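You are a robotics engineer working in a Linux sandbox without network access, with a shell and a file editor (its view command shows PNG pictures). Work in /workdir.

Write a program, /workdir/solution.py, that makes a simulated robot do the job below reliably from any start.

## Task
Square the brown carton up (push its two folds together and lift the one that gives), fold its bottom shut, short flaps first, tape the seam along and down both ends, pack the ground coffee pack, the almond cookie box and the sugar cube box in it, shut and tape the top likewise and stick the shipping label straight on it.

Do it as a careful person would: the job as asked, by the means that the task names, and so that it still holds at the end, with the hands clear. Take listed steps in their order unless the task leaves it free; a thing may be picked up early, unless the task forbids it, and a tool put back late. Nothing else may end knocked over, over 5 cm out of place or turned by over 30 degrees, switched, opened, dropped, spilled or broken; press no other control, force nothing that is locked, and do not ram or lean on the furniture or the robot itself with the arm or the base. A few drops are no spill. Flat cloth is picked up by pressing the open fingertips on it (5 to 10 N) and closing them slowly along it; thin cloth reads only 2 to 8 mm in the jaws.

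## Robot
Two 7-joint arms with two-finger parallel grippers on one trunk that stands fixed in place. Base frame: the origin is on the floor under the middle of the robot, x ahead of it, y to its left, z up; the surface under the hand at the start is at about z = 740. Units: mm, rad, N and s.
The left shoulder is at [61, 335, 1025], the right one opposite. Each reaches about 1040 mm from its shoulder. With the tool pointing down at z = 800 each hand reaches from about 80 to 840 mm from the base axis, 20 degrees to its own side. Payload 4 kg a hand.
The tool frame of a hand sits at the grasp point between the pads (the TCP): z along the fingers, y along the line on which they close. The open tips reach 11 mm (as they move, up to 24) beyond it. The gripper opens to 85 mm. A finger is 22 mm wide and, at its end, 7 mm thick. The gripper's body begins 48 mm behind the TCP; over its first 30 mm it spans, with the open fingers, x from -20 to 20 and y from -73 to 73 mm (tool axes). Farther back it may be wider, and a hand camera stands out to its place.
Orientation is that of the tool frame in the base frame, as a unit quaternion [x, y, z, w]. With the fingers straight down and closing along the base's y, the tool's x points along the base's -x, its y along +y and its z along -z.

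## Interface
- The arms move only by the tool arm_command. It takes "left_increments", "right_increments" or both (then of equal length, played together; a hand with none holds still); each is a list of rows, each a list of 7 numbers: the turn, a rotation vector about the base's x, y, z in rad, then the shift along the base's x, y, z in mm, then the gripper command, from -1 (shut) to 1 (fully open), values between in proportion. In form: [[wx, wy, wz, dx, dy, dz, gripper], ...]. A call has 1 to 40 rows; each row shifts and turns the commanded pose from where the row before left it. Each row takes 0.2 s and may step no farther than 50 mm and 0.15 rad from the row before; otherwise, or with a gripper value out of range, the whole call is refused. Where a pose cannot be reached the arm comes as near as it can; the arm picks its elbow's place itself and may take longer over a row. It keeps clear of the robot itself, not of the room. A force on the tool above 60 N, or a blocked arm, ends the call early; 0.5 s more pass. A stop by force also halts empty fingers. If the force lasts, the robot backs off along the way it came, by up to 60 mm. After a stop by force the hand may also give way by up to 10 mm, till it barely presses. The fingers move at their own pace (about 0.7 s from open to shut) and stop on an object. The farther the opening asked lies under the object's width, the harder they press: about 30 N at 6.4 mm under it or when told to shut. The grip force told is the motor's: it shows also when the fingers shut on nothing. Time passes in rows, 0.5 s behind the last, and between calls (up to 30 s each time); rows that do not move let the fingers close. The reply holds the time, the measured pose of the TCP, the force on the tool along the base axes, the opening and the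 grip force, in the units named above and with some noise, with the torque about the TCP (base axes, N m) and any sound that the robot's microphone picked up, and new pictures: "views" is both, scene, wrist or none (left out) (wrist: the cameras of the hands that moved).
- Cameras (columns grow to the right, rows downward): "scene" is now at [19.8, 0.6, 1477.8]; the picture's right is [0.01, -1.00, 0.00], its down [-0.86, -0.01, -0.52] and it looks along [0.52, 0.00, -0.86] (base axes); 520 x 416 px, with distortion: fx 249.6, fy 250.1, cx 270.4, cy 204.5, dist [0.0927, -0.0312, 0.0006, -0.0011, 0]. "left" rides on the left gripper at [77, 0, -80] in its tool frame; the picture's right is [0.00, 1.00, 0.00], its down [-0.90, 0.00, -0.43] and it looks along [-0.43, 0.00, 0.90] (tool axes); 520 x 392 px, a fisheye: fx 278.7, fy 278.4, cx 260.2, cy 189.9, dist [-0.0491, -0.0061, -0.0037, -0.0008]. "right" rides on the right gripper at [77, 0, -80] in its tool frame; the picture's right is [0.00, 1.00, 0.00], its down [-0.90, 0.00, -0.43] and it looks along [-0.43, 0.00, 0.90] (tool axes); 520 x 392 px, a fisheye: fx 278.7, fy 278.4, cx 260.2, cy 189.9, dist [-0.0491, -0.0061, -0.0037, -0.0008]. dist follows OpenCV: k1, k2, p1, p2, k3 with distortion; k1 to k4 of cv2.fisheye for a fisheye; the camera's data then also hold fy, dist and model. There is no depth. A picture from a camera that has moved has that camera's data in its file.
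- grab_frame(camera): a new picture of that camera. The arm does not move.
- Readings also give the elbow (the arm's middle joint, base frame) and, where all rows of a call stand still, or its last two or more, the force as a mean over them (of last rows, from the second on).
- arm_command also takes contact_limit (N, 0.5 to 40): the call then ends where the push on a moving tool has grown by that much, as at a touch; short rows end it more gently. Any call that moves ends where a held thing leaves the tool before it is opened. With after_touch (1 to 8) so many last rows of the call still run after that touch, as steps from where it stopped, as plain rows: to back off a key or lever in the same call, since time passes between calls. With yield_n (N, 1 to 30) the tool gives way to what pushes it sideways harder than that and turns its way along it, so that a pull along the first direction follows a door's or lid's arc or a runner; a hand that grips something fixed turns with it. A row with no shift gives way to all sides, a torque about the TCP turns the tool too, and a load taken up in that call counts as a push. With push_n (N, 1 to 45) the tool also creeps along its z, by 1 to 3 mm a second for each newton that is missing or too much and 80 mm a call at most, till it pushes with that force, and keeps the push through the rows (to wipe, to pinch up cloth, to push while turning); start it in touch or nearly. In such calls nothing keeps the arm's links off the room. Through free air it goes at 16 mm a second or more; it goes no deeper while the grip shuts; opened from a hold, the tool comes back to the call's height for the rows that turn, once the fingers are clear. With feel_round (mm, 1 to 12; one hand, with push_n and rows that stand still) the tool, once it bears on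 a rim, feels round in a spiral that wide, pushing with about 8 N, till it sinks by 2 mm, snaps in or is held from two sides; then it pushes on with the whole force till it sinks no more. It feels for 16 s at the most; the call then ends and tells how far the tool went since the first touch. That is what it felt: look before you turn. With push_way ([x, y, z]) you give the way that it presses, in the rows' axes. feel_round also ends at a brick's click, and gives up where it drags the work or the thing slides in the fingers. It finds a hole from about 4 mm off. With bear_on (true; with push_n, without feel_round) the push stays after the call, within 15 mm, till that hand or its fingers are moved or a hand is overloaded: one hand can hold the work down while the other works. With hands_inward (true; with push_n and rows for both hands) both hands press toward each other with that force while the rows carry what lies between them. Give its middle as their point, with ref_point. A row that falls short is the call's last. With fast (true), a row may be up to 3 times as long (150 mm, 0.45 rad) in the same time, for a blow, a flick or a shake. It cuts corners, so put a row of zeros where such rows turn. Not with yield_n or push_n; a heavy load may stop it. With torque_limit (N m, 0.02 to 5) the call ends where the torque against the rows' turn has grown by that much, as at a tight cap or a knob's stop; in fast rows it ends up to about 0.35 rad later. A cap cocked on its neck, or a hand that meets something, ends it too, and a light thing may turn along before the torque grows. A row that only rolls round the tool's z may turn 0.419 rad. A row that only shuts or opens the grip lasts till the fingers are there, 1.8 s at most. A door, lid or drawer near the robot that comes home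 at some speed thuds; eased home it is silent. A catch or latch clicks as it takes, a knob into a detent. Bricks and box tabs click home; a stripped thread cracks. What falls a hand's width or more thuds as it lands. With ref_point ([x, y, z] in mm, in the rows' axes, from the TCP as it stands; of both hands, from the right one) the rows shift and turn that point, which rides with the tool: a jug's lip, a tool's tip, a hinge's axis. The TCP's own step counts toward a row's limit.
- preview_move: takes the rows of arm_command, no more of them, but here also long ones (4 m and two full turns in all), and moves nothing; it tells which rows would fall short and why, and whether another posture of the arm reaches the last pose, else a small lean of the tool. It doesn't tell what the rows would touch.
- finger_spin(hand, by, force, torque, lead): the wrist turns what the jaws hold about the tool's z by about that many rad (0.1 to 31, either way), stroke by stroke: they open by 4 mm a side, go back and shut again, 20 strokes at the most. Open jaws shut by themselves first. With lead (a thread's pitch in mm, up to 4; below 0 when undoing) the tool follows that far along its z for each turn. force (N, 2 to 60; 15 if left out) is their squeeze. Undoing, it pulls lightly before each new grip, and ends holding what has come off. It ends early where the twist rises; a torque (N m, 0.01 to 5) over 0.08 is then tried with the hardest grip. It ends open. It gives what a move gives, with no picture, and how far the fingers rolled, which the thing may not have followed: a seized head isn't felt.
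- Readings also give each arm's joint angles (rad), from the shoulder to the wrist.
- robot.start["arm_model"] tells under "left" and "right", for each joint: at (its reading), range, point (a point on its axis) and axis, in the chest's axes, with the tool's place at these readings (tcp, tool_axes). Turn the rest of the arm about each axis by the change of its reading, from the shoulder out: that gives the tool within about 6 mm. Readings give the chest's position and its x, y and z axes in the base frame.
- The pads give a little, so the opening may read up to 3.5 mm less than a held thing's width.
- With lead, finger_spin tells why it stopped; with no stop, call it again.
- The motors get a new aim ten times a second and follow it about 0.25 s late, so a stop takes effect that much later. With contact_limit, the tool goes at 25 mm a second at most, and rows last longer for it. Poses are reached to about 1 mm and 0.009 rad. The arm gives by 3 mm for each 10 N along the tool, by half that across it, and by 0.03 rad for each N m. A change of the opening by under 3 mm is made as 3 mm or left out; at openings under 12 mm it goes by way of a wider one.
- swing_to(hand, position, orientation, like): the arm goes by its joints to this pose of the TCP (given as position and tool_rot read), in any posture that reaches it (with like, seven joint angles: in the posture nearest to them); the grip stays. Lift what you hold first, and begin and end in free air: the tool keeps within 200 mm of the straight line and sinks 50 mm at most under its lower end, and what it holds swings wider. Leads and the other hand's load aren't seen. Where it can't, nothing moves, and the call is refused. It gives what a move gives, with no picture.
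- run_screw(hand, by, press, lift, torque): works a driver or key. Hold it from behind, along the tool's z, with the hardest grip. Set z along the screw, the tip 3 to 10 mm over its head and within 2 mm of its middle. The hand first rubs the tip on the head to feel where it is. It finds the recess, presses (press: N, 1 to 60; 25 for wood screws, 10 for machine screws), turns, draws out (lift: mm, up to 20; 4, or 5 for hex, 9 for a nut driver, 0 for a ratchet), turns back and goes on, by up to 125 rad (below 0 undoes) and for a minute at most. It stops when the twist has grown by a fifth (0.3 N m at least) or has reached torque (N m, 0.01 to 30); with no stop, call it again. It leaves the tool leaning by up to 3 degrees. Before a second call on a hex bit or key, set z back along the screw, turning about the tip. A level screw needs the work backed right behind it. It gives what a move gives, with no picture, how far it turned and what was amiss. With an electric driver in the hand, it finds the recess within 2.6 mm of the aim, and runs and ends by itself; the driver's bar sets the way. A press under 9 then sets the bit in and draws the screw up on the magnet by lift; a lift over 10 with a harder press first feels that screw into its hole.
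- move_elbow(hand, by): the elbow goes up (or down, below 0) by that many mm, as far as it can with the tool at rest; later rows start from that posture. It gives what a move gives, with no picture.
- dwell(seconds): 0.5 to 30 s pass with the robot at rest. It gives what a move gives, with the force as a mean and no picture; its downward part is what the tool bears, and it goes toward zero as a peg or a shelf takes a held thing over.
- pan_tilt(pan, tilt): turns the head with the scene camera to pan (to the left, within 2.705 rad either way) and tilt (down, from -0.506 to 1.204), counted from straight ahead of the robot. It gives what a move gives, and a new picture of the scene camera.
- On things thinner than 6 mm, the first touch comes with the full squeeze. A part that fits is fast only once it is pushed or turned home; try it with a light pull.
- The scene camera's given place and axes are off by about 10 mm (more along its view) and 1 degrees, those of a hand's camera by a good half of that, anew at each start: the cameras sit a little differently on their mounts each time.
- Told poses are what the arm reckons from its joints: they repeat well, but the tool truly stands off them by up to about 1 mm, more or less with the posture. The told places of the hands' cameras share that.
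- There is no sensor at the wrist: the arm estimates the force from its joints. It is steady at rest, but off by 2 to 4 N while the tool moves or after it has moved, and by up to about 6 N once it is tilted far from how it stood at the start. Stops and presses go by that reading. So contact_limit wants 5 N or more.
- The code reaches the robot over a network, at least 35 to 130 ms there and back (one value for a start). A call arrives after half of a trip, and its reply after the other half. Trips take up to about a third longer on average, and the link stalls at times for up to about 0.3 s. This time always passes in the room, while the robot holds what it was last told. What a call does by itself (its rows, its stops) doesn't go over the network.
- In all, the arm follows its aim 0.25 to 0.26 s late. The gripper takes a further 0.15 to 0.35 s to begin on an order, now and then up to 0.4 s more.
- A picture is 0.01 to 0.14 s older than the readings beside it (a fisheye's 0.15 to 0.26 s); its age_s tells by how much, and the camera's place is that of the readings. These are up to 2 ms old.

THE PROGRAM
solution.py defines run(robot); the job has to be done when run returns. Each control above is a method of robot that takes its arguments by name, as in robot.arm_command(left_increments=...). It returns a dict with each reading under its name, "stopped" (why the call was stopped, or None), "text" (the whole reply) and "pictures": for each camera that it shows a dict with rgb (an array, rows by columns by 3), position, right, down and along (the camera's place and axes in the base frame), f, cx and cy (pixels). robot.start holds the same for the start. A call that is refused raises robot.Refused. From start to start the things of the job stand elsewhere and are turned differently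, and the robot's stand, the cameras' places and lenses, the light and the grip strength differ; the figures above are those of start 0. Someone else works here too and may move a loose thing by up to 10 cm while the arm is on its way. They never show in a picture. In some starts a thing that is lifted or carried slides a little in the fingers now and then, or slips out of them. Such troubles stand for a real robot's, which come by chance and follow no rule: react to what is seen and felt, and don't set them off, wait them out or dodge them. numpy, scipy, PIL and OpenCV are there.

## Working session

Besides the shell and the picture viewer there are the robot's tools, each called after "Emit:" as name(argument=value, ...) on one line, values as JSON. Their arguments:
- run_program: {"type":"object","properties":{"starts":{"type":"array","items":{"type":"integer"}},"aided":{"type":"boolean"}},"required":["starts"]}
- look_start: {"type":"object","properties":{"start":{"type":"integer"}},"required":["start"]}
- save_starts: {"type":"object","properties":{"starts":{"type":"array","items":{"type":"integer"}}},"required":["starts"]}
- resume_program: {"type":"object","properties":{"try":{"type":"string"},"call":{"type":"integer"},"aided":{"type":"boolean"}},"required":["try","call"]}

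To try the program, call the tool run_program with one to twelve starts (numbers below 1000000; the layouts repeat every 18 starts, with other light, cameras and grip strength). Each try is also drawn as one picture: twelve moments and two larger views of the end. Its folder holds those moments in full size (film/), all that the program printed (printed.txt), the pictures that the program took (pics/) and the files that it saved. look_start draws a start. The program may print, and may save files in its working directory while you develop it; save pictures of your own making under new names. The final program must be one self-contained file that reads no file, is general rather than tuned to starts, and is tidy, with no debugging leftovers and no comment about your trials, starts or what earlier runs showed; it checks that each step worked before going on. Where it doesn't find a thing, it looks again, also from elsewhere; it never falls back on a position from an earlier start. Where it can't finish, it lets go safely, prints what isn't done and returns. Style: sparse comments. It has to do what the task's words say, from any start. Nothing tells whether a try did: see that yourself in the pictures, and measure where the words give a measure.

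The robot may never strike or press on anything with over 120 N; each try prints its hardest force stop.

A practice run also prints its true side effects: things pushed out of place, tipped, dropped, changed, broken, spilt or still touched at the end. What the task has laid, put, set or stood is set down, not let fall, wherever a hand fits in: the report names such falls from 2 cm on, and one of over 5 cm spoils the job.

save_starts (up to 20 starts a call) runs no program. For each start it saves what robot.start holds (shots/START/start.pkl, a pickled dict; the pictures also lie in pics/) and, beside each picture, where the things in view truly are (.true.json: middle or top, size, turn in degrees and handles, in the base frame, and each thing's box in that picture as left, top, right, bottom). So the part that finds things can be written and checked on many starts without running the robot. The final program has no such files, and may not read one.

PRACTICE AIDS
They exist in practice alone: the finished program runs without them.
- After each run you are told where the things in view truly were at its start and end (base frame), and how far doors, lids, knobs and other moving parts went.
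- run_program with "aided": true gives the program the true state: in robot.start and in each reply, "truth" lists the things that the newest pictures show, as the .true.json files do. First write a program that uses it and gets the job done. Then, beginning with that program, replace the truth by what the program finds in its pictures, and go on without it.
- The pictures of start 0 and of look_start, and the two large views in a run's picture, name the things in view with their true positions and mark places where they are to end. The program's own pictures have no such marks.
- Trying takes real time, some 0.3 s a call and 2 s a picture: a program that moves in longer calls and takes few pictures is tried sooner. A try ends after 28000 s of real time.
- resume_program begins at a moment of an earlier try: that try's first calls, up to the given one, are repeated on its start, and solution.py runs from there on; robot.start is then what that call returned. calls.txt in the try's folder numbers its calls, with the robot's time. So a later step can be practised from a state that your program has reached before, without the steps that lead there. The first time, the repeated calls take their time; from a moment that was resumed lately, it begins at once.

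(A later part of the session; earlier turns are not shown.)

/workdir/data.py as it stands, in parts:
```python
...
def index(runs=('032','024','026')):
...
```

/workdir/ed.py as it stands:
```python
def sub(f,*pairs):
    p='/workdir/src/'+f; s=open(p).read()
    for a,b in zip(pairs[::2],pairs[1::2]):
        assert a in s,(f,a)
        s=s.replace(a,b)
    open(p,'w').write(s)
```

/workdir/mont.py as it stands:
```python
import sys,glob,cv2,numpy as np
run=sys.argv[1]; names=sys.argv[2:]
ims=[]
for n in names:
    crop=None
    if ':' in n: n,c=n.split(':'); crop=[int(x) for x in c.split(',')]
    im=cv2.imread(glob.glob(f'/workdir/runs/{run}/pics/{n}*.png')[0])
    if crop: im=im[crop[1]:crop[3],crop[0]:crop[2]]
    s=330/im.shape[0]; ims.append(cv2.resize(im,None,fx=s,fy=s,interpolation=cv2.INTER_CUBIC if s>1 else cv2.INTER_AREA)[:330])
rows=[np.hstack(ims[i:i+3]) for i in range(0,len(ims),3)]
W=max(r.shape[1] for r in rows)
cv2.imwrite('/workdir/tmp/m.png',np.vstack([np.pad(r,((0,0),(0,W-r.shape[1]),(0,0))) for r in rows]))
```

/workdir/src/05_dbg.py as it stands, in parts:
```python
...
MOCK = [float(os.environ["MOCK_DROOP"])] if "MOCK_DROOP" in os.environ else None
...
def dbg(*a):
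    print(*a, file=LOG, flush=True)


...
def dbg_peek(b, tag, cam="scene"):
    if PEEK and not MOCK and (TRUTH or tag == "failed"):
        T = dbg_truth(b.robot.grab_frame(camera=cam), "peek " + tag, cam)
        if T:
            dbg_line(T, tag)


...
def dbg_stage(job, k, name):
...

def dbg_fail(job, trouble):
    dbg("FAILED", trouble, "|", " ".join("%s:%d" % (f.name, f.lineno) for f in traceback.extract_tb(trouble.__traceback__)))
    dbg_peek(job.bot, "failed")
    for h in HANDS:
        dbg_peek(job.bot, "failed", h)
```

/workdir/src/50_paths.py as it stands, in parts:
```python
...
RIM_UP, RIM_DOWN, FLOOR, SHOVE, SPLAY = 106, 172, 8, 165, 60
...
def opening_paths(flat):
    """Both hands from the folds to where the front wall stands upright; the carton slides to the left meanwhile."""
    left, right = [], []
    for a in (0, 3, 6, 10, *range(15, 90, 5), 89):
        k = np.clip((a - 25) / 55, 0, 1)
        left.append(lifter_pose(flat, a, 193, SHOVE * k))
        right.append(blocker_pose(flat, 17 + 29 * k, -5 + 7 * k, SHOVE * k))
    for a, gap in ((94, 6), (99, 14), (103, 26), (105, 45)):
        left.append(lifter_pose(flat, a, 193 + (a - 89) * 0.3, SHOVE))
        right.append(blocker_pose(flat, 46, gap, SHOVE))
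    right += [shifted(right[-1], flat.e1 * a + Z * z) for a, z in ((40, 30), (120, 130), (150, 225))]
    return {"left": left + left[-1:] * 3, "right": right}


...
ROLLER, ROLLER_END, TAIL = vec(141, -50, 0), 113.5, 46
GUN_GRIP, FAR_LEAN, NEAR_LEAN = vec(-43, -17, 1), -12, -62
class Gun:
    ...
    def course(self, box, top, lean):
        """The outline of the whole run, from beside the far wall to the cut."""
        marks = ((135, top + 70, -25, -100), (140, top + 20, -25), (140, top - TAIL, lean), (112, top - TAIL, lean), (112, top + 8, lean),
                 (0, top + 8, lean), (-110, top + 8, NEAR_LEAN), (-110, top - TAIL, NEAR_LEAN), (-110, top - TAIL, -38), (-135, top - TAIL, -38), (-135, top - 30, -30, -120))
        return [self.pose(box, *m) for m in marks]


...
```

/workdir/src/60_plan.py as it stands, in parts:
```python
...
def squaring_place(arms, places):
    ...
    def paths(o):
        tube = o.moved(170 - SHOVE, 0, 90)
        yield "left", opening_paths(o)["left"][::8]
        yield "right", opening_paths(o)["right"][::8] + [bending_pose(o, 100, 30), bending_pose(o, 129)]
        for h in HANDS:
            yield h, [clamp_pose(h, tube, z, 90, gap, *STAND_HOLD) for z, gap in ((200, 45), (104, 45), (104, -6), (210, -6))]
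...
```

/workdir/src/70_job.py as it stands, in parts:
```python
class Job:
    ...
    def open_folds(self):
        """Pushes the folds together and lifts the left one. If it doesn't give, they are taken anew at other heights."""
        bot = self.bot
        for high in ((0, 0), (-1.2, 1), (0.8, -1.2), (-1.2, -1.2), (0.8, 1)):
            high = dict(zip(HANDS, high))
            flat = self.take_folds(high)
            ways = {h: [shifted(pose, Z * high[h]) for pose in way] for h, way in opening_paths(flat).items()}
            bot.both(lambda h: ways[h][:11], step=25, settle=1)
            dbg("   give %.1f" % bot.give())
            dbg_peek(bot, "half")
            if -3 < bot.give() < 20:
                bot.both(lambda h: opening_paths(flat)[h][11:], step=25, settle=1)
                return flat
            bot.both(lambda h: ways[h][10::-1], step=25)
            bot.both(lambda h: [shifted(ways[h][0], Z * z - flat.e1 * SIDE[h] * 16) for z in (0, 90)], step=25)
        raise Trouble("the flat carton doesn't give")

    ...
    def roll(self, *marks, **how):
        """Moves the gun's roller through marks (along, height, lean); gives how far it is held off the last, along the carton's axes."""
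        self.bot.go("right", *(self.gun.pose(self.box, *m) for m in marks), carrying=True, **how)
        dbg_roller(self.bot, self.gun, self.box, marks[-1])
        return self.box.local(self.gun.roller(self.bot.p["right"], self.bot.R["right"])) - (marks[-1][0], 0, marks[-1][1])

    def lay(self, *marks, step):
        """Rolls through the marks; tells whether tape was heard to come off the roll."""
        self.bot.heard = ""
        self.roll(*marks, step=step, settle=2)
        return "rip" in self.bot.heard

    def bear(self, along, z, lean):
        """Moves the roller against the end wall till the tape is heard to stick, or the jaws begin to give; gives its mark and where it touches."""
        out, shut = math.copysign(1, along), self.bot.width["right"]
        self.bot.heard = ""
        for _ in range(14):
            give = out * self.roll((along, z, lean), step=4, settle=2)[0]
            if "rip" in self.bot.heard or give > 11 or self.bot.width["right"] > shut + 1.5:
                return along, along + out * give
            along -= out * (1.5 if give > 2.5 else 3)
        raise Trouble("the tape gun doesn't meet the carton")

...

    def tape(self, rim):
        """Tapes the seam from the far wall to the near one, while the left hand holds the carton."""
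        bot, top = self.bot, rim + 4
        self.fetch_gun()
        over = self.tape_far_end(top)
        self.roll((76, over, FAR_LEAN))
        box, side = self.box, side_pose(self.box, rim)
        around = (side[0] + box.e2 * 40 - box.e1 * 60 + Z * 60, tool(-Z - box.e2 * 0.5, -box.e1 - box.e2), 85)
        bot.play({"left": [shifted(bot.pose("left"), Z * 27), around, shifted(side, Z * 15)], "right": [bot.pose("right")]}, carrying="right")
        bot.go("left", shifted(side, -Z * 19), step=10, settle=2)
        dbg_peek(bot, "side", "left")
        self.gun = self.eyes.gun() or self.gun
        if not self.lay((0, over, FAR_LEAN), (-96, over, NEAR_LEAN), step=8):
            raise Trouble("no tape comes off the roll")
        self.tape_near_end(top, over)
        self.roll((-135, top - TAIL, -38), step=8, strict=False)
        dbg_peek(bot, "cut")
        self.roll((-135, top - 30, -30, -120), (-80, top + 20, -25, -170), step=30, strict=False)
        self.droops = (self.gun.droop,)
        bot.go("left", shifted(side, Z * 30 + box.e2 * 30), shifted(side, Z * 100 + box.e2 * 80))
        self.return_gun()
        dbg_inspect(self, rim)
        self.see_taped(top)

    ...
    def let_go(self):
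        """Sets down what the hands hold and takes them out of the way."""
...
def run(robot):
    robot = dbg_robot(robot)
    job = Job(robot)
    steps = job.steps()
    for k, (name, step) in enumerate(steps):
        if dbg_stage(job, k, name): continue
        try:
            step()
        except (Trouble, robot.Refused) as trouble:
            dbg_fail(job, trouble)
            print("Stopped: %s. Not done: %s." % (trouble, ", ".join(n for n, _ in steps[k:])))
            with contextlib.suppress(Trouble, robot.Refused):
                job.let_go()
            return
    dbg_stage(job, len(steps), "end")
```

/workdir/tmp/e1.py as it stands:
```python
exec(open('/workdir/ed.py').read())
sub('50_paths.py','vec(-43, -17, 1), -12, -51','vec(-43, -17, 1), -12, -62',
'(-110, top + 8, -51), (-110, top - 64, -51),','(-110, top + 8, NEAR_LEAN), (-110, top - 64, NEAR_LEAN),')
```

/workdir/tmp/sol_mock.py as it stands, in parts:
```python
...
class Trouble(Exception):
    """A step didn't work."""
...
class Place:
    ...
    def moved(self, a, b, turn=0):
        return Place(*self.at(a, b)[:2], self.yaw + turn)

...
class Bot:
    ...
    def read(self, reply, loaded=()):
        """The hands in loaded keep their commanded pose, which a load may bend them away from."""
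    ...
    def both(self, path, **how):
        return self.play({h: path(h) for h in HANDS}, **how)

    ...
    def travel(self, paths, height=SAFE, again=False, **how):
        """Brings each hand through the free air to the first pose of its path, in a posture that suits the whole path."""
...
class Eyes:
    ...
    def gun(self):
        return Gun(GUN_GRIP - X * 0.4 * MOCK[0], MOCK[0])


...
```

```bash
cd /workdir && ls runs/042_start9/pics/*.png | xargs -n1 basename | tail -40 | head -18| tr '\n' ' '; ls runs/042_start9/film | tr '\n' ' '; f=$(ls runs/042_start9/pics/1[23]*_right.png | tail -3 | xargs -n1 basename | cut -c1-5); g=$(ls runs/042_start9/pics/1[23]*_scene.png | tail -1 | xargs -n1 basename | cut -c1-5); python3 mont.py 042_start9 $f $g:200,40,440,240
```

```text
082_right.png 087_scene.png 090_right.png 095_scene.png 097_right.png 100_scene.png 102_scene.png 105_scene.png 108_right.png 115_scene.png 116_left.png 118_right.png 124_right.png 126_scene.png 127_left.png 128_right.png 138_right.png 141_right.png 00_0s.png 01_21s.png 02_49s.png 03_86s.png 04_106s.png 05_132s.png 06_160s.png 07_183s.png 08_212s.png 09_257s.png 10_262s.png 11_305s.png 
```

View /workdir/tmp/m.png

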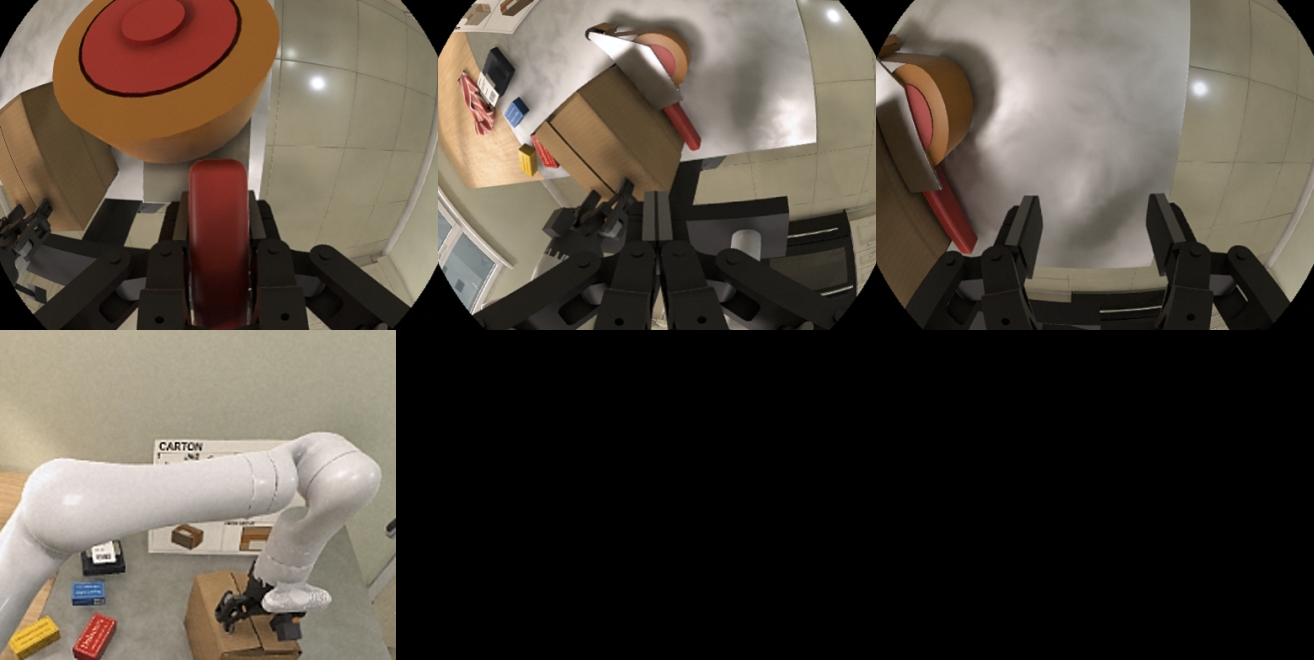

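```bash
cd /workdir && python3 - <<'E'
exec(open('/workdir/ed.py').read())
s=open('src/70_job.py').read()
a=s.index('    def bear(self'); b=s.index('    def tape(self, rim)')
new='''    def bear(self, along, z, lean, most):
        """Moves the roller against an end wall till the tape is heard to stick or the arm gives by most; gives its mark and where it touches."""
        out, shut = math.copysign(1, along), self.bot.width["right"]
        self.bot.heard = ""
        for _ in range(16):
            give = out * self.roll((along, z, lean), step=4, settle=2)[0]
            if "rip" in self.bot.heard or give > most or self.bot.width["right"] > shut + 1.5:
                return along, along + out * give
            along -= out * (1.5 if give > 2.5 else 3)
        raise Trouble("the tape gun doesn't meet the carton")

    def tail(self, along, start, end, lean, most):
        """Lays tape on an end wall from one height to another; gives the roller's mark and where it touches."""
        out = math.copysign(1, along)
        for firmer in (1, 3, 5):
            mark, touch = self.bear(along, start, lean, most)
            if self.lay((mark - out * firmer, end, lean), step=5):
                return mark - out * firmer, touch
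            dbg("   NO RIP")
            along = touch + out * 3
            self.roll((along, end, lean), (along, start, lean), step=8)
        raise Trouble("the tape doesn't stick to the carton's end")

    def tape_far_end(self, top):
        """Sticks the tape to the far wall and rolls it up onto the top; gives the roller's height there."""
        self.bot.travel({"right": self.gun.course(self.box, top, FAR_LEAN)}, carrying=True)
        self.roll((142, top + 20, FAR_LEAN), (132, top - TAIL, FAR_LEAN), step=30, settle=2)
        self.gun = self.eyes.gun() or self.gun
        far, touch = self.tail(116, top - TAIL, top - 3, FAR_LEAN, 11)
        self.box, far = self.box.moved(touch - ROLLER_END, 0), far - touch + ROLLER_END
        over = top + (6 if top > RIM_DOWN else 3)
        self.roll((far, top, FAR_LEAN), (far - 2, over - 2, FAR_LEAN), (far - 6, over, FAR_LEAN), (80, over, FAR_LEAN), step=4, settle=2)
        return over + np.clip(self.roll((78, over, FAR_LEAN), settle=1)[2] - 4.5, -4, 4)

    def tape_near_end(self, top, over):
        """Rolls the tape round the edge and down the near wall, and tilts the gun till its blade cuts."""
        self.roll((-105, over, NEAR_LEAN), (-113, over - 1, NEAR_LEAN), (-117, top - 2, NEAR_LEAN), (-117, top - 5, NEAR_LEAN), step=3, settle=2)
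        near, _ = self.tail(-113, top - 5, top - TAIL + 2, NEAR_LEAN, 6)
        for push, lean in ((0, -48), (0, -42), (0, -38), (1, -35), (3, -32), (3, -50), (5, -40), (7, -30)):
            self.roll((near + push, top - TAIL + 2, lean), step=6, settle=2)
            if "snap" in self.bot.heard:
                return
        raise Trouble("the tape isn't cut")

'''
open('src/70_job.py','w').write(s[:a]+new+s[b:])
sub('70_job.py','bot.both(lambda h: opening_paths(flat)[h][11:], step=25, settle=1)','bot.both(lambda h: opening_paths(flat)[h][11:], step=25, settle=1, strict=False)',
 '    dbg_stage(job, len(steps), "end")\n','    dbg_stage(job, len(steps), "end")\n    dbg_end(job)\n',
 '                job.let_go()\n','                job.let_go()\n            dbg_end(job)\n')
sub('50_paths.py','((40, 30), (120, 130), (150, 225))','((35, 30), (75, 130), (85, 225))')
sub('60_plan.py','opening_paths(o)["right"][::8] + [','opening_paths(o)["right"][2::8] + [')
sub('05_dbg.py','def dbg_fail(','''def dbg_end(job):
    if not MOCK:
        dbg_peek(job.bot, "end")
        job.bot.robot.pan_tilt(pan=2.5, tilt=-0.5)


def dbg_fail(''')
E
./mockall.sh 2>&1 | grep -B1 "^   " | cut -c1-170; python3 mk.py inspect
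```

```text
start 2 t=660 survL3 peerR1 peerR0 carrR1 see_L!2 see_R1 see_R0 carrL1 see_L!2 pickL3 pickL1 foldL1 see_R0 takeL2 labeL!3 
     take_folds:1465 R tape gun 4; carry:1532 L limit [4] 0
--
start 12 t=632 survR3 pickL2 carrL3 carrL0 see_L!2 takeL2 labeL!3 
     put_down:1808 L table -3
--
start 3 t=628 survR3 carrL0 see_L!3 retuR1 carrL1 see_L!2 pickR!4 dragR!4 pickR1 takeL2 takeL!1 
     tape:1747 R limit [6] 0; return_gun:1667 R limit [6] 0; drag:1765 R limit [6] 0
--
start 11 t=588 carrL1 see_R1 retuR1 carrR1 carrL0 see_L!2 spreR1 tapeR2 takeL2 labeL!3 
     tape_far_end:1711 R limit [6] 0
2026 lines
```

Emit:
run_program(starts=[199,200,201,202,203,205,206,207], aided=true)

```text
start 199: the program ran to its end; ended at 728 s after 372 calls; force stops 0; side effects: none; picture: runs/043_start199/film.png
truly, at the start (base frame, mm): brown carton middle [518.0, -214.0, 742.0], turned -31.0 degrees; ground coffee pack middle [307.0, -26.0, 760.0], turned -1.0 degrees; brown carton inside top [495.0, -252.0, 813.0], turned -31.0 degrees; almond cookie box middle [290.0, 109.0, 759.0], turned -11.0 degrees; sugar cube box middle [431.0, 22.0, 755.0], turned -124.0 degrees; shipping label middle [582.0, 26.0, 815.0], turned -85.0 degrees; brown carton left bottom flap middle [450.0, -269.0, 748.0], turned to 0.0 degrees (shut 90.0, open 0.0); brown carton front bottom flap middle [473.0, -288.0, 742.0], turned to 0.0 degrees (shut 90.0, open 0.0); brown carton left wall middle [492.0, -199.0, 748.0], turned to 2.0 degrees (shut 90.0, open 0.0); label feeder middle [612.0, 29.0, 777.0], turned -85.0 degrees; brown carton back bottom flap middle [593.0, -361.0, 751.0], turned to 0.0 degrees (shut 90.0, open 0.0); brown carton left top flap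 middle [535.0, -128.0, 748.0], turned to 0.0 degrees (shut 90.0, open 0.0); brown carton back wall middle [638.0, -287.0, 751.0], turned to 178.0 degrees (shut 90.0, open 0.0); brown carton front top flap middle [563.0, -141.0, 742.0], turned to 0.0 degrees (shut 90.0, open 0.0); red tape gun middle [425.0, -581.0, 769.0], turned 6.0 degrees; brown carton back top flap middle [683.0, -214.0, 751.0], turned to 0.0 degrees (shut 90.0, open 0.0)
truly, at the end (base frame, mm): brown carton middle [443.0, -181.0, 792.0], turned 18.0 degrees; shipping label middle [459.0, -214.0, 845.0], turned -72.0 degrees; red tape gun middle [424.0, -584.0, 769.0], turned 5.0 degrees; brown carton back top flap middle [482.0, -282.0, 843.0], turned to 90.0 degrees (shut 90.0, open 0.0); brown carton left top flap middle [404.0, -268.0, 839.0], turned to 89.9 degrees (shut 90.0, open 0.0); brown carton back wall middle [493.0, -316.0, 792.0], turned to 92.7 degrees (shut 90.0, open 0.0); brown carton left wall middle [371.0, -280.0, 792.0], turned to 87.3 degrees (shut 90.0, open 0.0); brown carton front top flap middle [454.0, -215.0, 843.0], turned to 90.2 degrees (shut 90.0, open 0.0); brown carton right top flap middle [531.0, -230.0, 839.0], turned to 89.9 degrees (shut 90.0, open 0.0); red napkin middle [602.0, 271.0, 748.0], its own corners [[572.0, 398.0, 741.0], [641.0, 216.0, 754.0], [619.0, 318.0, 755.0], [730.0, 265.0, 749.0]], 36% lying open; brown carton right wall middle [565.0, -218.0, 792.0], turned to 87.3 degrees (shut 90.0, open 0.0)
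truly, parts that move: brown carton left bottom flap turns from 90 (shut) to 0 (open) degrees: 0 at the start, 0 to 111.5 on the way, 89.7 at the end; brown carton front bottom flap turns from 90 (shut) to 0 (open) degrees: 0 at the start, -25.9 to 90.3 on the way, 90 at the end; brown carton left wall turns from 90 (shut) to 0 (open) degrees: 2 at the start, 2 to 128.6 on the way, 87.3 at the end; brown carton back bottom flap turns from 90 (shut) to 0 (open) degrees: 0 at the start, -51.8 to 90.1 on the way, 90 at the end; brown carton left top flap turns from 90 (shut) to 0 (open) degrees: 0 at the start, 0 to 107.8 on the way, 89.9 at the end; brown carton back wall turns from 90 (shut) to 0 (open) degrees: 178 at the start, 51.4 to 178 on the way, 92.7 at the end; brown carton front top flap turns from 90 (shut) to 0 (open) degrees: 0 at the start, -76 to 90.3 on the way, 90.2 at the end; brown carton back top flap turns from 90 (shut) to 0 (open) degrees: 0 at the start, -80.5 to 90.3 on the way, 90 at the end

start 200: the program ran to its end; ended at 726 s after 371 calls; force stops 0; side effects: none; picture: runs/043_start200/film.png
truly, at the start (base frame, mm): brown carton middle [356.0, -51.0, 742.0], turned -92.0 degrees; ground coffee pack middle [312.0, 165.0, 760.0], turned 90.0 degrees; brown carton inside top [311.0, -50.0, 813.0], turned -92.0 degrees; almond cookie box middle [316.0, 297.0, 759.0], turned -21.0 degrees; sugar cube box middle [431.0, 173.0, 755.0], turned -70.0 degrees; shipping label middle [552.0, 194.0, 815.0], turned -81.0 degrees; red napkin middle [552.0, 421.0, 748.0], its own corners [[522.0, 548.0, 741.0], [591.0, 366.0, 754.0], [569.0, 468.0, 755.0], [680.0, 415.0, 749.0]], 36% lying open; label feeder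 middle [582.0, 199.0, 777.0], turned -81.0 degrees; brown carton left wall middle [357.0, -21.0, 748.0], turned to 2.0 degrees (shut 90.0, open 0.0); brown carton left top flap middle [439.0, -24.0, 748.0], turned to 0.0 degrees (shut 90.0, open 0.0); brown carton front top flap middle [442.0, -54.0, 742.0], turned to 0.0 degrees (shut 90.0, open 0.0); brown carton left bottom flap middle [275.0, -18.0, 748.0], turned to 0.0 degrees (shut 90.0, open 0.0); brown carton front bottom flap middle [270.0, -48.0, 742.0], turned to 0.0 degrees (shut 90.0, open 0.0); brown carton back wall middle [351.0, -191.0, 751.0], turned to 178.0 degrees (shut 90.0, open 0.0); brown carton back top flap middle [437.0, -194.0, 751.0], turned to 0.0 degrees (shut 90.0, open 0.0); brown carton back bottom flap middle [265.0, -188.0, 751.0], turned to 0.0 degrees (shut 90.0, open 0.0)
truly, at the end (base frame, mm): brown carton middle [382.0, -85.0, 792.0], turned 31.0 degrees; red tape gun middle [378.0, -358.0, 769.0], turned -1.0 degrees; label feeder middle [582.0, 199.0, 777.0], turned -81.0 degrees; brown carton back top flap middle [443.0, -174.0, 843.0], turned to 90.0 degrees (shut 90.0, open 0.0); brown carton back wall middle [461.0, -205.0, 792.0], turned to 92.7 degrees (shut 90.0, open 0.0); brown carton left top flap middle [364.0, -178.0, 839.0], turned to 89.9 degrees (shut 90.0, open 0.0); brown carton left wall middle [334.0, -197.0, 792.0], turned to 87.3 degrees (shut 90.0, open 0.0); brown carton front top flap middle [400.0, -116.0, 843.0], turned to 90.2 degrees (shut 90.0, open 0.0); brown carton right top flap middle [479.0, -112.0, 839.0], turned to 89.9 degrees (shut 90.0, open 0.0)
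truly, parts that move: brown carton left wall turns from 90 (shut) to 0 (open) degrees: 2 at the start, 2 to 129 on the way, 87.3 at the end; brown carton left top flap turns from 90 (shut) to 0 (open) degrees: 0 at the start, 0 to 108 on the way, 89.9 at the end; brown carton front top flap turns from 90 (shut) to 0 (open) degrees: 0 at the start, -79.9 to 90.3 on the way, 90.2 at the end; brown carton left bottom flap turns from 90 (shut) to 0 (open) degrees: 0 at the start, 0 to 112.4 on the way, 89.7 at the end; brown carton front bottom flap turns from 90 (shut) to 0 (open) degrees: 0 at the start, -44.4 to 90.6 on the way, 90 at the end; brown carton back wall turns from 90 (shut) to 0 (open) degrees: 178 at the start, 51 to 178 on the way, 92.7 at the end; brown carton back top flap turns from 90 (shut) to 0 (open) degrees: 0 at the start, -75.8 to 90.3 on the way, 90 at the end; brown carton back bottom flap turns from 90 (shut) to 0 (open) degrees: 0 at the start, -37.7 to 90.3 on the way, 90 at the end
Stopped: the tape doesn't stick to the carton's end. Not done: taping the top, labelling.

start 201: the program ran to its end; ended at 688 s after 352 calls; force stops 0; side effects: none; picture: runs/043_start201/film.png
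truly, at the start (base frame, mm): brown carton middle [433.0, -181.0, 742.0], turned -92.0 degrees; ground coffee pack middle [281.0, -91.0, 760.0], turned -88.0 degrees; brown carton inside top [389.0, -180.0, 813.0], turned -92.0 degrees; almond cookie box middle [325.0, 45.0, 759.0], turned 88.0 degrees; sugar cube box middle [475.0, -22.0, 755.0], turned 176.0 degrees; shipping label middle [567.0, 22.0, 815.0], turned -91.0 degrees; brown carton back top flap middle [516.0, -323.0, 751.0], turned to 0.0 degrees (shut 90.0, open 0.0); brown carton back wall middle [429.0, -321.0, 751.0], turned to 178.0 degrees (shut 90.0, open 0.0); red tape gun middle [419.0, -553.0, 769.0], turned 1.0 degrees; brown carton back bottom flap middle [343.0, -318.0, 751.0], turned to 0.0 degrees (shut 90.0, open 0.0); brown carton front top flap middle [519.0, -183.0, 742.0], turned to 0.0 degrees (shut 90.0, open 0.0); label feeder middle [597.0, 22.0, 777.0], turned -91.0 degrees; brown carton left top flap middle [516.0, -153.0, 748.0], turned to 0.0 degrees (shut 90.0, open 0.0); carton leaflet middle [794.0, -333.0, 873.0], turned -77.0 degrees; brown carton left wall middle [434.0, -151.0, 748.0], turned to 2.0 degrees (shut 90.0, open 0.0); brown carton front bottom flap middle [347.0, -178.0, 742.0], turned to 0.0 degrees (shut 90.0, open 0.0)
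truly, at the end (base frame, mm): brown carton middle [480.0, -140.0, 792.0], turned 17.0 degrees; shipping label middle [567.0, 22.0, 815.0], turned -91.0 degrees; red tape gun middle [412.0, -552.0, 769.0], turned 1.0 degrees; brown carton back top flap middle [517.0, -241.0, 843.0], turned to 90.0 degrees (shut 90.0, open 0.0); brown carton left top flap middle [440.0, -226.0, 839.0], turned to 89.9 degrees (shut 90.0, open 0.0); brown carton back wall middle [528.0, -275.0, 792.0], turned to 92.4 degrees (shut 90.0, open 0.0); red napkin middle [603.0, 271.0, 748.0], its own corners [[572.0, 398.0, 741.0], [641.0, 216.0, 754.0], [619.0, 318.0, 755.0], [730.0, 265.0, 749.0]], 36% lying open; brown carton left wall middle [406.0, -237.0, 792.0], turned to 87.6 degrees (shut 90.0, open 0.0); brown carton front top flap middle [491.0, -174.0, 843.0], turned to 90.2 degrees (shut 90.0, open 0.0); brown carton right top flap middle [567.0, -189.0, 839.0], turned to 89.9 degrees (shut 90.0, open 0.0); carton leaflet middle [794.0, -333.0, 873.0], turned -77.0 degrees; brown carton right wall middle [601.0, -178.0, 792.0], turned to 87.6 degrees (shut 90.0, open 0.0)
truly, parts that move: brown carton back top flap turns from 90 (shut) to 0 (open) degrees: 0 at the start, -78.6 to 90.3 on the way, 90 at the end; brown carton back wall turns from 90 (shut) to 0 (open) degrees: 178 at the start, 51.1 to 178 on the way, 92.4 at the end; brown carton back bottom flap turns from 90 (shut) to 0 (open) degrees: 0 at the start, -41.9 to 90.3 on the way, 90 at the end; brown carton front top flap turns from 90 (shut) to 0 (open) degrees: 0 at the start, -72.8 to 90.3 on the way, 90.2 at the end; brown carton left top flap turns from 90 (shut) to 0 (open) degrees: 0 at the start,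 0 to 107.6 on the way, 89.9 at the end; brown carton left wall turns from 90 (shut) to 0 (open) degrees: 2 at the start, 2 to 128.9 on the way, 87.6 at the end; brown carton front bottom flap turns from 90 (shut) to 0 (open) degrees: 0 at the start, -38.4 to 90.3 on the way, 90 at the end; brown carton left bottom flap turns from 90 (shut) to 0 (open) degrees: 0 at the start, 0 to 112.9 on the way, 89.7 at the end
Stopped: the held thing slipped out. Not done: taping the top, labelling.

start 202: the program ran to its end; ended at 757 s after 382 calls; force stops 0; side effects: gp label is still touched; picture: runs/043_start202/film.png
truly, at the start (base frame, mm): brown carton middle [401.0, -117.0, 742.0], turned -80.0 degrees; ground coffee pack middle [268.0, 71.0, 760.0], turned 168.0 degrees; brown carton inside top [357.0, -125.0, 813.0], turned -80.0 degrees; almond cookie box middle [273.0, 234.0, 759.0], turned 123.0 degrees; sugar cube box middle [446.0, 121.0, 755.0], turned -172.0 degrees; shipping label middle [545.0, 132.0, 815.0], turned -78.0 degrees; brown carton back top flap middle [511.0, -239.0, 751.0], turned to 0.0 degrees (shut 90.0, open 0.0); brown carton front top flap middle [486.0, -102.0, 742.0], turned to 0.0 degrees (shut 90.0, open 0.0); brown carton left top flap middle [477.0, -73.0, 748.0], turned to 0.0 degrees (shut 90.0, open 0.0); brown carton back wall middle [426.0, -255.0, 751.0], turned to 178.0 degrees (shut 90.0, open 0.0); brown carton left wall middle [396.0, -87.0, 748.0], turned to 2.0 degrees (shut 90.0, open 0.0); brown carton back bottom flap middle [341.0, -270.0, 751.0], turned to 0.0 degrees (shut 90.0, open 0.0); carton leaflet middle [790.0, -173.0, 873.0], turned -94.0 degrees; brown carton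 front bottom flap middle [316.0, -132.0, 742.0], turned to 0.0 degrees (shut 90.0, open 0.0); brown carton left bottom flap middle [315.0, -102.0, 748.0], turned to 0.0 degrees (shut 90.0, open 0.0); label feeder middle [575.0, 138.0, 777.0], turned -78.0 degrees
truly, at the end (base frame, mm): brown carton middle [418.0, -134.0, 792.0], turned 27.0 degrees; shipping label middle [454.0, 423.0, 1005.0], turned 180.0 degrees; red tape gun middle [462.0, -447.0, 769.0], turned 3.0 degrees; red napkin middle [553.0, 371.0, 748.0], its own corners [[522.0, 498.0, 741.0], [591.0, 316.0, 754.0], [569.0, 418.0, 755.0], [680.0, 365.0, 749.0]], 36% lying open; brown carton back top flap middle [472.0, -228.0, 843.0], turned to 90.0 degrees (shut 90.0, open 0.0); brown carton left top flap middle [394.0, -226.0, 839.0], turned to 89.9 degrees (shut 90.0, open 0.0); brown carton back wall middle [489.0, -259.0, 792.0], turned to 92.4 degrees (shut 90.0, open 0.0); brown carton left wall middle [363.0, -243.0, 792.0], turned to 87.6 degrees (shut 90.0, open 0.0); label feeder middle [575.0, 138.0, 777.0], turned -78.0 degrees; brown carton front top flap middle [434.0, -166.0, 843.0], turned to 90.2 degrees (shut 90.0, open 0.0); brown carton right top flap middle [513.0, -168.0, 839.0], turned to 89.9 degrees (shut 90.0, open 0.0)
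truly, parts that move: brown carton back top flap turns from 90 (shut) to 0 (open) degrees: 0 at the start, -77.7 to 90.3 on the way, 90 at the end; brown carton front top flap turns from 90 (shut) to 0 (open) degrees: 0 at the start, -78.3 to 90.3 on the way, 90.2 at the end; brown carton left top flap turns from 90 (shut) to 0 (open) degrees: 0 at the start, 0 to 107.2 on the way, 89.9 at the end; brown carton back wall turns from 90 (shut) to 0 (open) degrees: 178 at the start, 51 to 178 on the way, 92.4 at the end; brown carton left wall turns from 90 (shut) to 0 (open) degrees: 2 at the start, 2 to 129 on the way, 87.6 at the end; brown carton back bottom flap turns from 90 (shut) to 0 (open) degrees: 0 at the start, -41.9 to 90.3 on the way, 90 at the end; brown carton front bottom flap turns from 90 (shut) to 0 (open) degrees: 0 at the start, -40.5 to 90.3 on the way, 90 at the end; brown carton left bottom flap turns from 90 (shut) to 0 (open) degrees: 0 at the start, 0 to 111.4 on the way, 89.7 at the end
Stopped: the label doesn't lie straight on the carton. Not done: labelling.

start 203: the program ran to its end; ended at 132 s after 52 calls; force stops 0; side effects: none; picture: runs/043_start203/film.png
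truly, at the start (base frame, mm): brown carton middle [567.0, -167.0, 742.0], turned -59.0 degrees; ground coffee pack middle [494.0, 28.0, 760.0], turned 9.0 degrees; brown carton inside top [529.0, -190.0, 813.0], turned -59.0 degrees; almond cookie box middle [498.0, 163.0, 759.0], turned 93.0 degrees; sugar cube box middle [614.0, 103.0, 755.0], turned -106.0 degrees; shipping label middle [706.0, 77.0, 815.0], turned -94.0 degrees; brown carton left bottom flap middle [481.0, -184.0, 748.0], turned to 0.0 degrees (shut 90.0, open 0.0); brown carton front bottom flap middle [494.0, -212.0, 742.0], turned to 0.0 degrees (shut 90.0, open 0.0); brown carton back bottom flap middle [567.0, -331.0, 751.0], turned to 0.0 degrees (shut 90.0, open 0.0); brown carton left wall middle [552.0, -141.0, 748.0], turned to 2.0 degrees (shut 90.0, open 0.0); brown carton back wall middle [640.0, -286.0, 751.0], turned to 178.0 degrees (shut 90.0, open 0.0); brown carton left top flap middle [622.0, -98.0, 748.0], turned to 0.0 degrees (shut 90.0, open 0.0); brown carton front top flap middle [641.0, -122.0, 742.0], turned to 0.0 degrees (shut 90.0, open 0.0); brown carton back top flap middle [714.0, -241.0, 751.0], turned to 0.0 degrees (shut 90.0, open 0.0); red tape gun middle [604.0, -508.0, 769.0], turned -4.0 degrees; label feeder middle [736.0, 75.0, 777.0], turned -94.0 degrees
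truly, at the end (base frame, mm): ground coffee pack middle [494.0, 28.0, 760.0], turned 9.0 degrees; brown carton inside top [548.0, -151.0, 813.0], turned -77.0 degrees; almond cookie box middle [498.0, 163.0, 759.0], turned 93.0 degrees; sugar cube box middle [614.0, 103.0, 755.0], turned -106.0 degrees; shipping label middle [706.0, 77.0, 815.0], turned -94.0 degrees; red tape gun middle [604.0, -508.0, 769.0], turned -4.0 degrees; brown carton right bottom flap middle [549.0, -325.0, 744.0], turned to 0.0 degrees (shut 90.0, open 0.0); brown carton back bottom flap middle [539.0, -297.0, 751.0], turned to 0.0 degrees (shut 90.0, open 0.0); brown carton right wall middle [630.0, -307.0, 744.0], turned to 2.0 degrees (shut 90.0, open 0.0); brown carton back wall middle [623.0, -278.0, 751.0], turned to 178.0 degrees (shut 90.0, open 0.0); red napkin middle [752.0, 321.0, 748.0], its own corners [[722.0, 448.0, 741.0], [791.0, 267.0, 754.0], [769.0, 368.0, 755.0], [880.0, 315.0, 749.0]], 36% lying open
truly, parts that move: brown carton left bottom flap turns from 90 (shut) to 0 (open) degrees: 0 at the start, 0 to 0 on the way, 0 at the end; brown carton front bottom flap turns from 90 (shut) to 0 (open) degrees: 0 at the start, 0 to 0.1 on the way, 0.1 at the end; brown carton back bottom flap turns from 90 (shut) to 0 (open) degrees: 0 at the start, 0 to 0 on the way, 0 at the end; brown carton left wall turns from 90 (shut) to 0 (open) degrees: 2 at the start, 2 to 2 on the way, 2 at the end; brown carton back wall turns from 90 (shut) to 0 (open) degrees: 178 at the start, 178 to 178 on the way, 178 at the end; brown carton left top flap turns from 90 (shut) to 0 (open) degrees: 0 at the start, 0 to 0 on the way, 0 at the end; brown carton front top flap turns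 from 90 (shut) to 0 (open) degrees: 0 at the start, 0 to 0 on the way, 0 at the end; brown carton back top flap turns from 90 (shut) to 0 (open) degrees: 0 at the start, 0 to 0 on the way, 0 at the end
Stopped: the flat carton can't be taken by its folds. Not done: squaring the carton, standing it bottom up, folding the bottom, taping the bottom, turning the carton over, opening the top, packing, folding the top, taping the top, labelling.

start 205: the program ran to its end; ended at 635 s after 328 calls; force stops 0; side effects: none; picture: runs/043_start205/film.png
truly, at the start (base frame, mm): brown carton middle [422.0, -202.0, 742.0], turned -95.0 degrees; ground coffee pack middle [390.0, -1.0, 760.0], turned 9.0 degrees; brown carton inside top [377.0, -198.0, 813.0], turned -95.0 degrees; almond cookie box middle [277.0, 95.0, 759.0], turned 94.0 degrees; sugar cube box middle [397.0, 121.0, 755.0], turned 80.0 degrees; shipping label middle [540.0, 38.0, 815.0], turned -120.0 degrees; label feeder middle [566.0, 23.0, 777.0], turned -120.0 degrees; brown carton back top flap middle [496.0, -349.0, 751.0], turned to 0.0 degrees (shut 90.0, open 0.0); brown carton back wall middle [410.0, -341.0, 751.0], turned to 178.0 degrees (shut 90.0, open 0.0); red napkin middle [603.0, 271.0, 748.0], its own corners [[572.0, 398.0, 741.0], [641.0, 216.0, 754.0], [619.0, 318.0, 755.0], [730.0, 265.0, 749.0]], 36% lying open; brown carton front top flap middle [508.0, -209.0, 742.0], turned to 0.0 degrees (shut 90.0, open 0.0); brown carton left top flap middle [507.0, -179.0, 748.0], turned to 0.0 degrees (shut 90.0, open 0.0); brown carton back bottom flap middle [324.0, -334.0, 751.0], turned to 0.0 degrees (shut 90.0, open 0.0); brown carton left wall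 middle [425.0, -172.0, 748.0], turned to 2.0 degrees (shut 90.0, open 0.0); brown carton front bottom flap middle [336.0, -194.0, 742.0], turned to 0.0 degrees (shut 90.0, open 0.0); brown carton left bottom flap middle [342.0, -165.0, 748.0], turned to 0.0 degrees (shut 90.0, open 0.0)
truly, at the end (base frame, mm): brown carton middle [419.0, -181.0, 792.0], turned 13.0 degrees; shipping label middle [540.0, 38.0, 815.0], turned -120.0 degrees; red tape gun middle [414.0, -547.0, 769.0], turned -7.0 degrees; brown carton back top flap middle [450.0, -284.0, 843.0], turned to 89.9 degrees (shut 90.0, open 0.0); brown carton back wall middle [458.0, -319.0, 792.0], turned to 92.6 degrees (shut 90.0, open 0.0); brown carton left top flap middle [374.0, -263.0, 839.0], turned to 89.8 degrees (shut 90.0, open 0.0); brown carton right top flap middle [503.0, -236.0, 839.0], turned to 89.9 degrees (shut 90.0, open 0.0); brown carton front top flap middle [427.0, -215.0, 843.0], turned to 90.2 degrees (shut 90.0, open 0.0); red napkin middle [603.0, 271.0, 748.0], its own corners [[572.0, 398.0, 741.0], [641.0, 216.0, 754.0], [619.0, 318.0, 755.0], [730.0, 265.0, 749.0]], 36% lying open; brown carton left wall middle [339.0, -273.0, 792.0], turned to 87.4 degrees (shut 90.0, open 0.0); brown carton right wall middle [538.0, -227.0, 792.0], turned to 87.4 degrees (shut 90.0, open 0.0)
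truly, parts that move: brown carton back top flap turns from 90 (shut) to 0 (open) degrees: 0 at the start, -76.2 to 90.3 on the way, 89.9 at the end; brown carton back wall turns from 90 (shut) to 0 (open) degrees: 178 at the start, 51.3 to 178 on the way, 92.6 at the end; brown carton front top flap turns from 90 (shut) to 0 (open) degrees: 0 at the start, -79 to 90.3 on the way, 90.2 at the end; brown carton left top flap turns from 90 (shut) to 0 (open) degrees: 0 at the start, 0 to 107.6 on the way, 89.8 at the end; brown carton back bottom flap turns from 90 (shut) to 0 (open) degrees: 0 at the start, -47.5 to 90.3 on the way, 90 at the end; brown carton left wall turns from 90 (shut) to 0 (open) degrees: 2 at the start, 2 to 128.7 on the way, 87.4 at the end; brown carton front bottom flap turns from 90 (shut) to 0 (open) degrees: 0 at the start, -32.1 to 90.3 on the way, 90 at the end; brown carton left bottom flap turns from 90 (shut) to 0 (open) degrees: 0 at the start, 0 to 111.4 on the way, 89.7 at the end
Stopped: the tape doesn't stick to the carton's end. Not done: taping the top, labelling.

start 206: the program ran to its end; ended at 662 s after 345 calls; force stops 0; side effects: none; picture: runs/043_start206/film.png
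truly, at the start (base frame, mm): brown carton middle [636.0, -215.0, 742.0], turned -79.0 degrees; ground coffee pack middle [421.0, 7.0, 760.0], turned -88.0 degrees; brown carton inside top [592.0, -224.0, 813.0], turned -79.0 degrees; almond cookie box middle [393.0, -197.0, 759.0], turned 33.0 degrees; sugar cube box middle [568.0, 12.0, 755.0], turned -75.0 degrees; shipping label middle [706.0, -26.0, 815.0], turned -90.0 degrees; brown carton back bottom flap middle [578.0, -369.0, 751.0], turned to 0.0 degrees (shut 90.0, open 0.0); red tape gun middle [531.0, -555.0, 769.0], turned 3.0 degrees; brown carton back wall middle [663.0, -353.0, 751.0], turned to 178.0 degrees (shut 90.0, open 0.0); brown carton front bottom flap middle [551.0, -232.0, 742.0], turned to 0.0 degrees (shut 90.0, open 0.0); brown carton left bottom flap middle [549.0, -202.0, 748.0], turned to 0.0 degrees (shut 90.0, open 0.0); brown carton left wall middle [630.0, -186.0, 748.0], turned to 2.0 degrees (shut 90.0, open 0.0); label feeder middle [736.0, -26.0, 777.0], turned -90.0 degrees; brown carton back top flap middle [747.0, -336.0, 751.0], turned to 0.0 degrees (shut 90.0, open 0.0); red napkin middle [703.0, 221.0, 748.0], its own corners [[672.0, 348.0, 741.0], [741.0, 166.0, 754.0], [719.0, 268.0, 755.0], [830.0, 215.0, 749.0]], 36% lying open; brown carton front top flap middle [721.0, -199.0, 742.0], turned to 0.0 degrees (shut 90.0, open 0.0)
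truly, at the end (base frame, mm): brown carton middle [432.0, -204.0, 792.0], turned 11.0 degrees; shipping label middle [706.0, -26.0, 815.0], turned -90.0 degrees; brown carton back top flap middle [459.0, -308.0, 843.0], turned to 90.0 degrees (shut 90.0, open 0.0); brown carton back wall middle [466.0, -343.0, 792.0], turned to 92.6 degrees (shut 90.0, open 0.0); red tape gun middle [528.0, -558.0, 769.0], turned 3.0 degrees; brown carton left top flap middle [384.0, -285.0, 839.0], turned to 89.9 degrees (shut 90.0, open 0.0); brown carton right top flap middle [515.0, -262.0, 839.0], turned to 89.9 degrees (shut 90.0, open 0.0); brown carton front top flap middle [439.0, -239.0, 843.0], turned to 90.2 degrees (shut 90.0, open 0.0); brown carton left wall middle [349.0, -293.0, 792.0], turned to 87.4 degrees (shut 90.0, open 0.0); brown carton right wall middle [549.0, -254.0, 792.0], turned to 87.4 degrees (shut 90.0, open 0.0); red napkin middle [703.0, 221.0, 748.0], its own corners [[672.0, 348.0, 741.0], [741.0, 166.0, 754.0], [719.0, 268.0, 755.0], [830.0, 215.0, 749.0]], 36% lying open
truly, parts that move: brown carton back bottom flap turns from 90 (shut) to 0 (open) degrees: 0 at the start, -43.6 to 90.3 on the way, 90 at the end; brown carton back wall turns from 90 (shut) to 0 (open) degrees: 178 at the start, 51.4 to 178 on the way, 92.6 at the end; brown carton front bottom flap turns from 90 (shut) to 0 (open) degrees: 0 at the start, -39.3 to 90.3 on the way, 90 at the end; brown carton left bottom flap turns from 90 (shut) to 0 (open) degrees: 0 at the start, 0 to 111.6 on the way, 89.7 at the end; brown carton left wall turns from 90 (shut) to 0 (open) degrees: 2 at the start, 2 to 128.6 on the way, 87.4 at the end; brown carton back top flap turns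 from 90 (shut) to 0 (open) degrees: 0 at the start, -74.2 to 90.3 on the way, 90 at the end; brown carton front top flap turns from 90 (shut) to 0 (open) degrees: 0 at the start, -78.2 to 90.3 on the way, 90.2 at the end; brown carton left top flap turns from 90 (shut) to 0 (open) degrees: 0 at the start, 0 to 107.9 on the way, 89.9 at the end
Stopped: the tape doesn't stick to the carton's end. Not done: taping the top, labelling.

start 207: the program ran to its end; ended at 718 s after 367 calls; force stops 0; side effects: none; picture: runs/043_start207/film.png
truly, at the start (base frame, mm): ground coffee pack middle [507.0, 143.0, 760.0], turned -14.0 degrees; brown carton inside top [646.0, -44.0, 813.0], turned -95.0 degrees; almond cookie box middle [483.0, 286.0, 759.0], turned -43.0 degrees; sugar cube box middle [645.0, 192.0, 755.0], turned 104.0 degrees; shipping label middle [757.0, 176.0, 815.0], turned -72.0 degrees; brown carton back bottom flap middle [592.0, -179.0, 751.0], turned to 0.0 degrees (shut 90.0, open 0.0); brown carton back wall middle [678.0, -187.0, 751.0], turned to 178.0 degrees (shut 90.0, open 0.0); brown carton front bottom flap middle [605.0, -40.0, 742.0], turned to 0.0 degrees (shut 90.0, open 0.0); brown carton left bottom flap middle [611.0, -10.0, 748.0], turned to 0.0 degrees (shut 90.0, open 0.0); brown carton left wall middle [693.0, -18.0, 748.0], turned to 2.0 degrees (shut 90.0, open 0.0); red tape gun middle [624.0, -421.0, 769.0], turned 2.0 degrees; brown carton back top flap middle [764.0, -195.0, 751.0], turned to 0.0 degrees (shut 90.0, open 0.0); brown carton front top flap middle [776.0, -55.0, 742.0], turned to 0.0 degrees (shut 90.0, open 0.0); brown carton left top flap middle [775.0, -25.0, 748.0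], turned to 0.0 degrees (shut 90.0, open 0.0); label feeder middle [785.0, 185.0, 777.0], turned -72.0 degrees
truly, at the end (base frame, mm): brown carton middle [508.0, -118.0, 792.0], turned 20.0 degrees; shipping label middle [525.0, -149.0, 845.0], turned -70.0 degrees; red tape gun middle [623.0, -427.0, 769.0], turned 4.0 degrees; brown carton left top flap middle [472.0, -205.0, 839.0], turned to 89.9 degrees (shut 90.0, open 0.0); brown carton back top flap middle [550.0, -217.0, 843.0], turned to 90.0 degrees (shut 90.0, open 0.0); brown carton back wall middle [562.0, -251.0, 792.0], turned to 92.7 degrees (shut 90.0, open 0.0); brown carton left wall middle [439.0, -219.0, 792.0], turned to 87.3 degrees (shut 90.0, open 0.0); brown carton front top flap middle [520.0, -152.0, 843.0], turned to 90.2 degrees (shut 90.0, open 0.0); brown carton right top flap middle [598.0, -164.0, 839.0], turned to 89.9 degrees (shut 90.0, open 0.0); red napkin middle [752.0, 421.0, 748.0], its own corners [[722.0, 548.0, 741.0], [791.0, 367.0, 754.0], [769.0, 468.0, 755.0], [880.0, 415.0, 749.0]], 36% lying open
truly, parts that move: brown carton back bottom flap turns from 90 (shut) to 0 (open) degrees: 0 at the start, -30.3 to 90.1 on the way, 90 at the end; brown carton back wall turns from 90 (shut) to 0 (open) degrees: 178 at the start, 51.3 to 178 on the way, 92.7 at the end; brown carton front bottom flap turns from 90 (shut) to 0 (open) degrees: 0 at the start, -48 to 90.3 on the way, 90 at the end; brown carton left bottom flap turns from 90 (shut) to 0 (open) degrees: 0 at the start, 0 to 116.8 on the way, 89.7 at the end; brown carton left wall turns from 90 (shut) to 0 (open) degrees: 2 at the start, 2 to 128.7 on the way, 87.3 at the end; brown carton back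 top flap turns from 90 (shut) to 0 (open) degrees: 0 at the start, -77.3 to 90.3 on the way, 90 at the end; brown carton front top flap turns from 90 (shut) to 0 (open) degrees: 0 at the start, -77.1 to 90.3 on the way, 90.2 at the end; brown carton left top flap turns from 90 (shut) to 0 (open) degrees: 0 at the start, 0 to 108.7 on the way, 89.9 at the end
```

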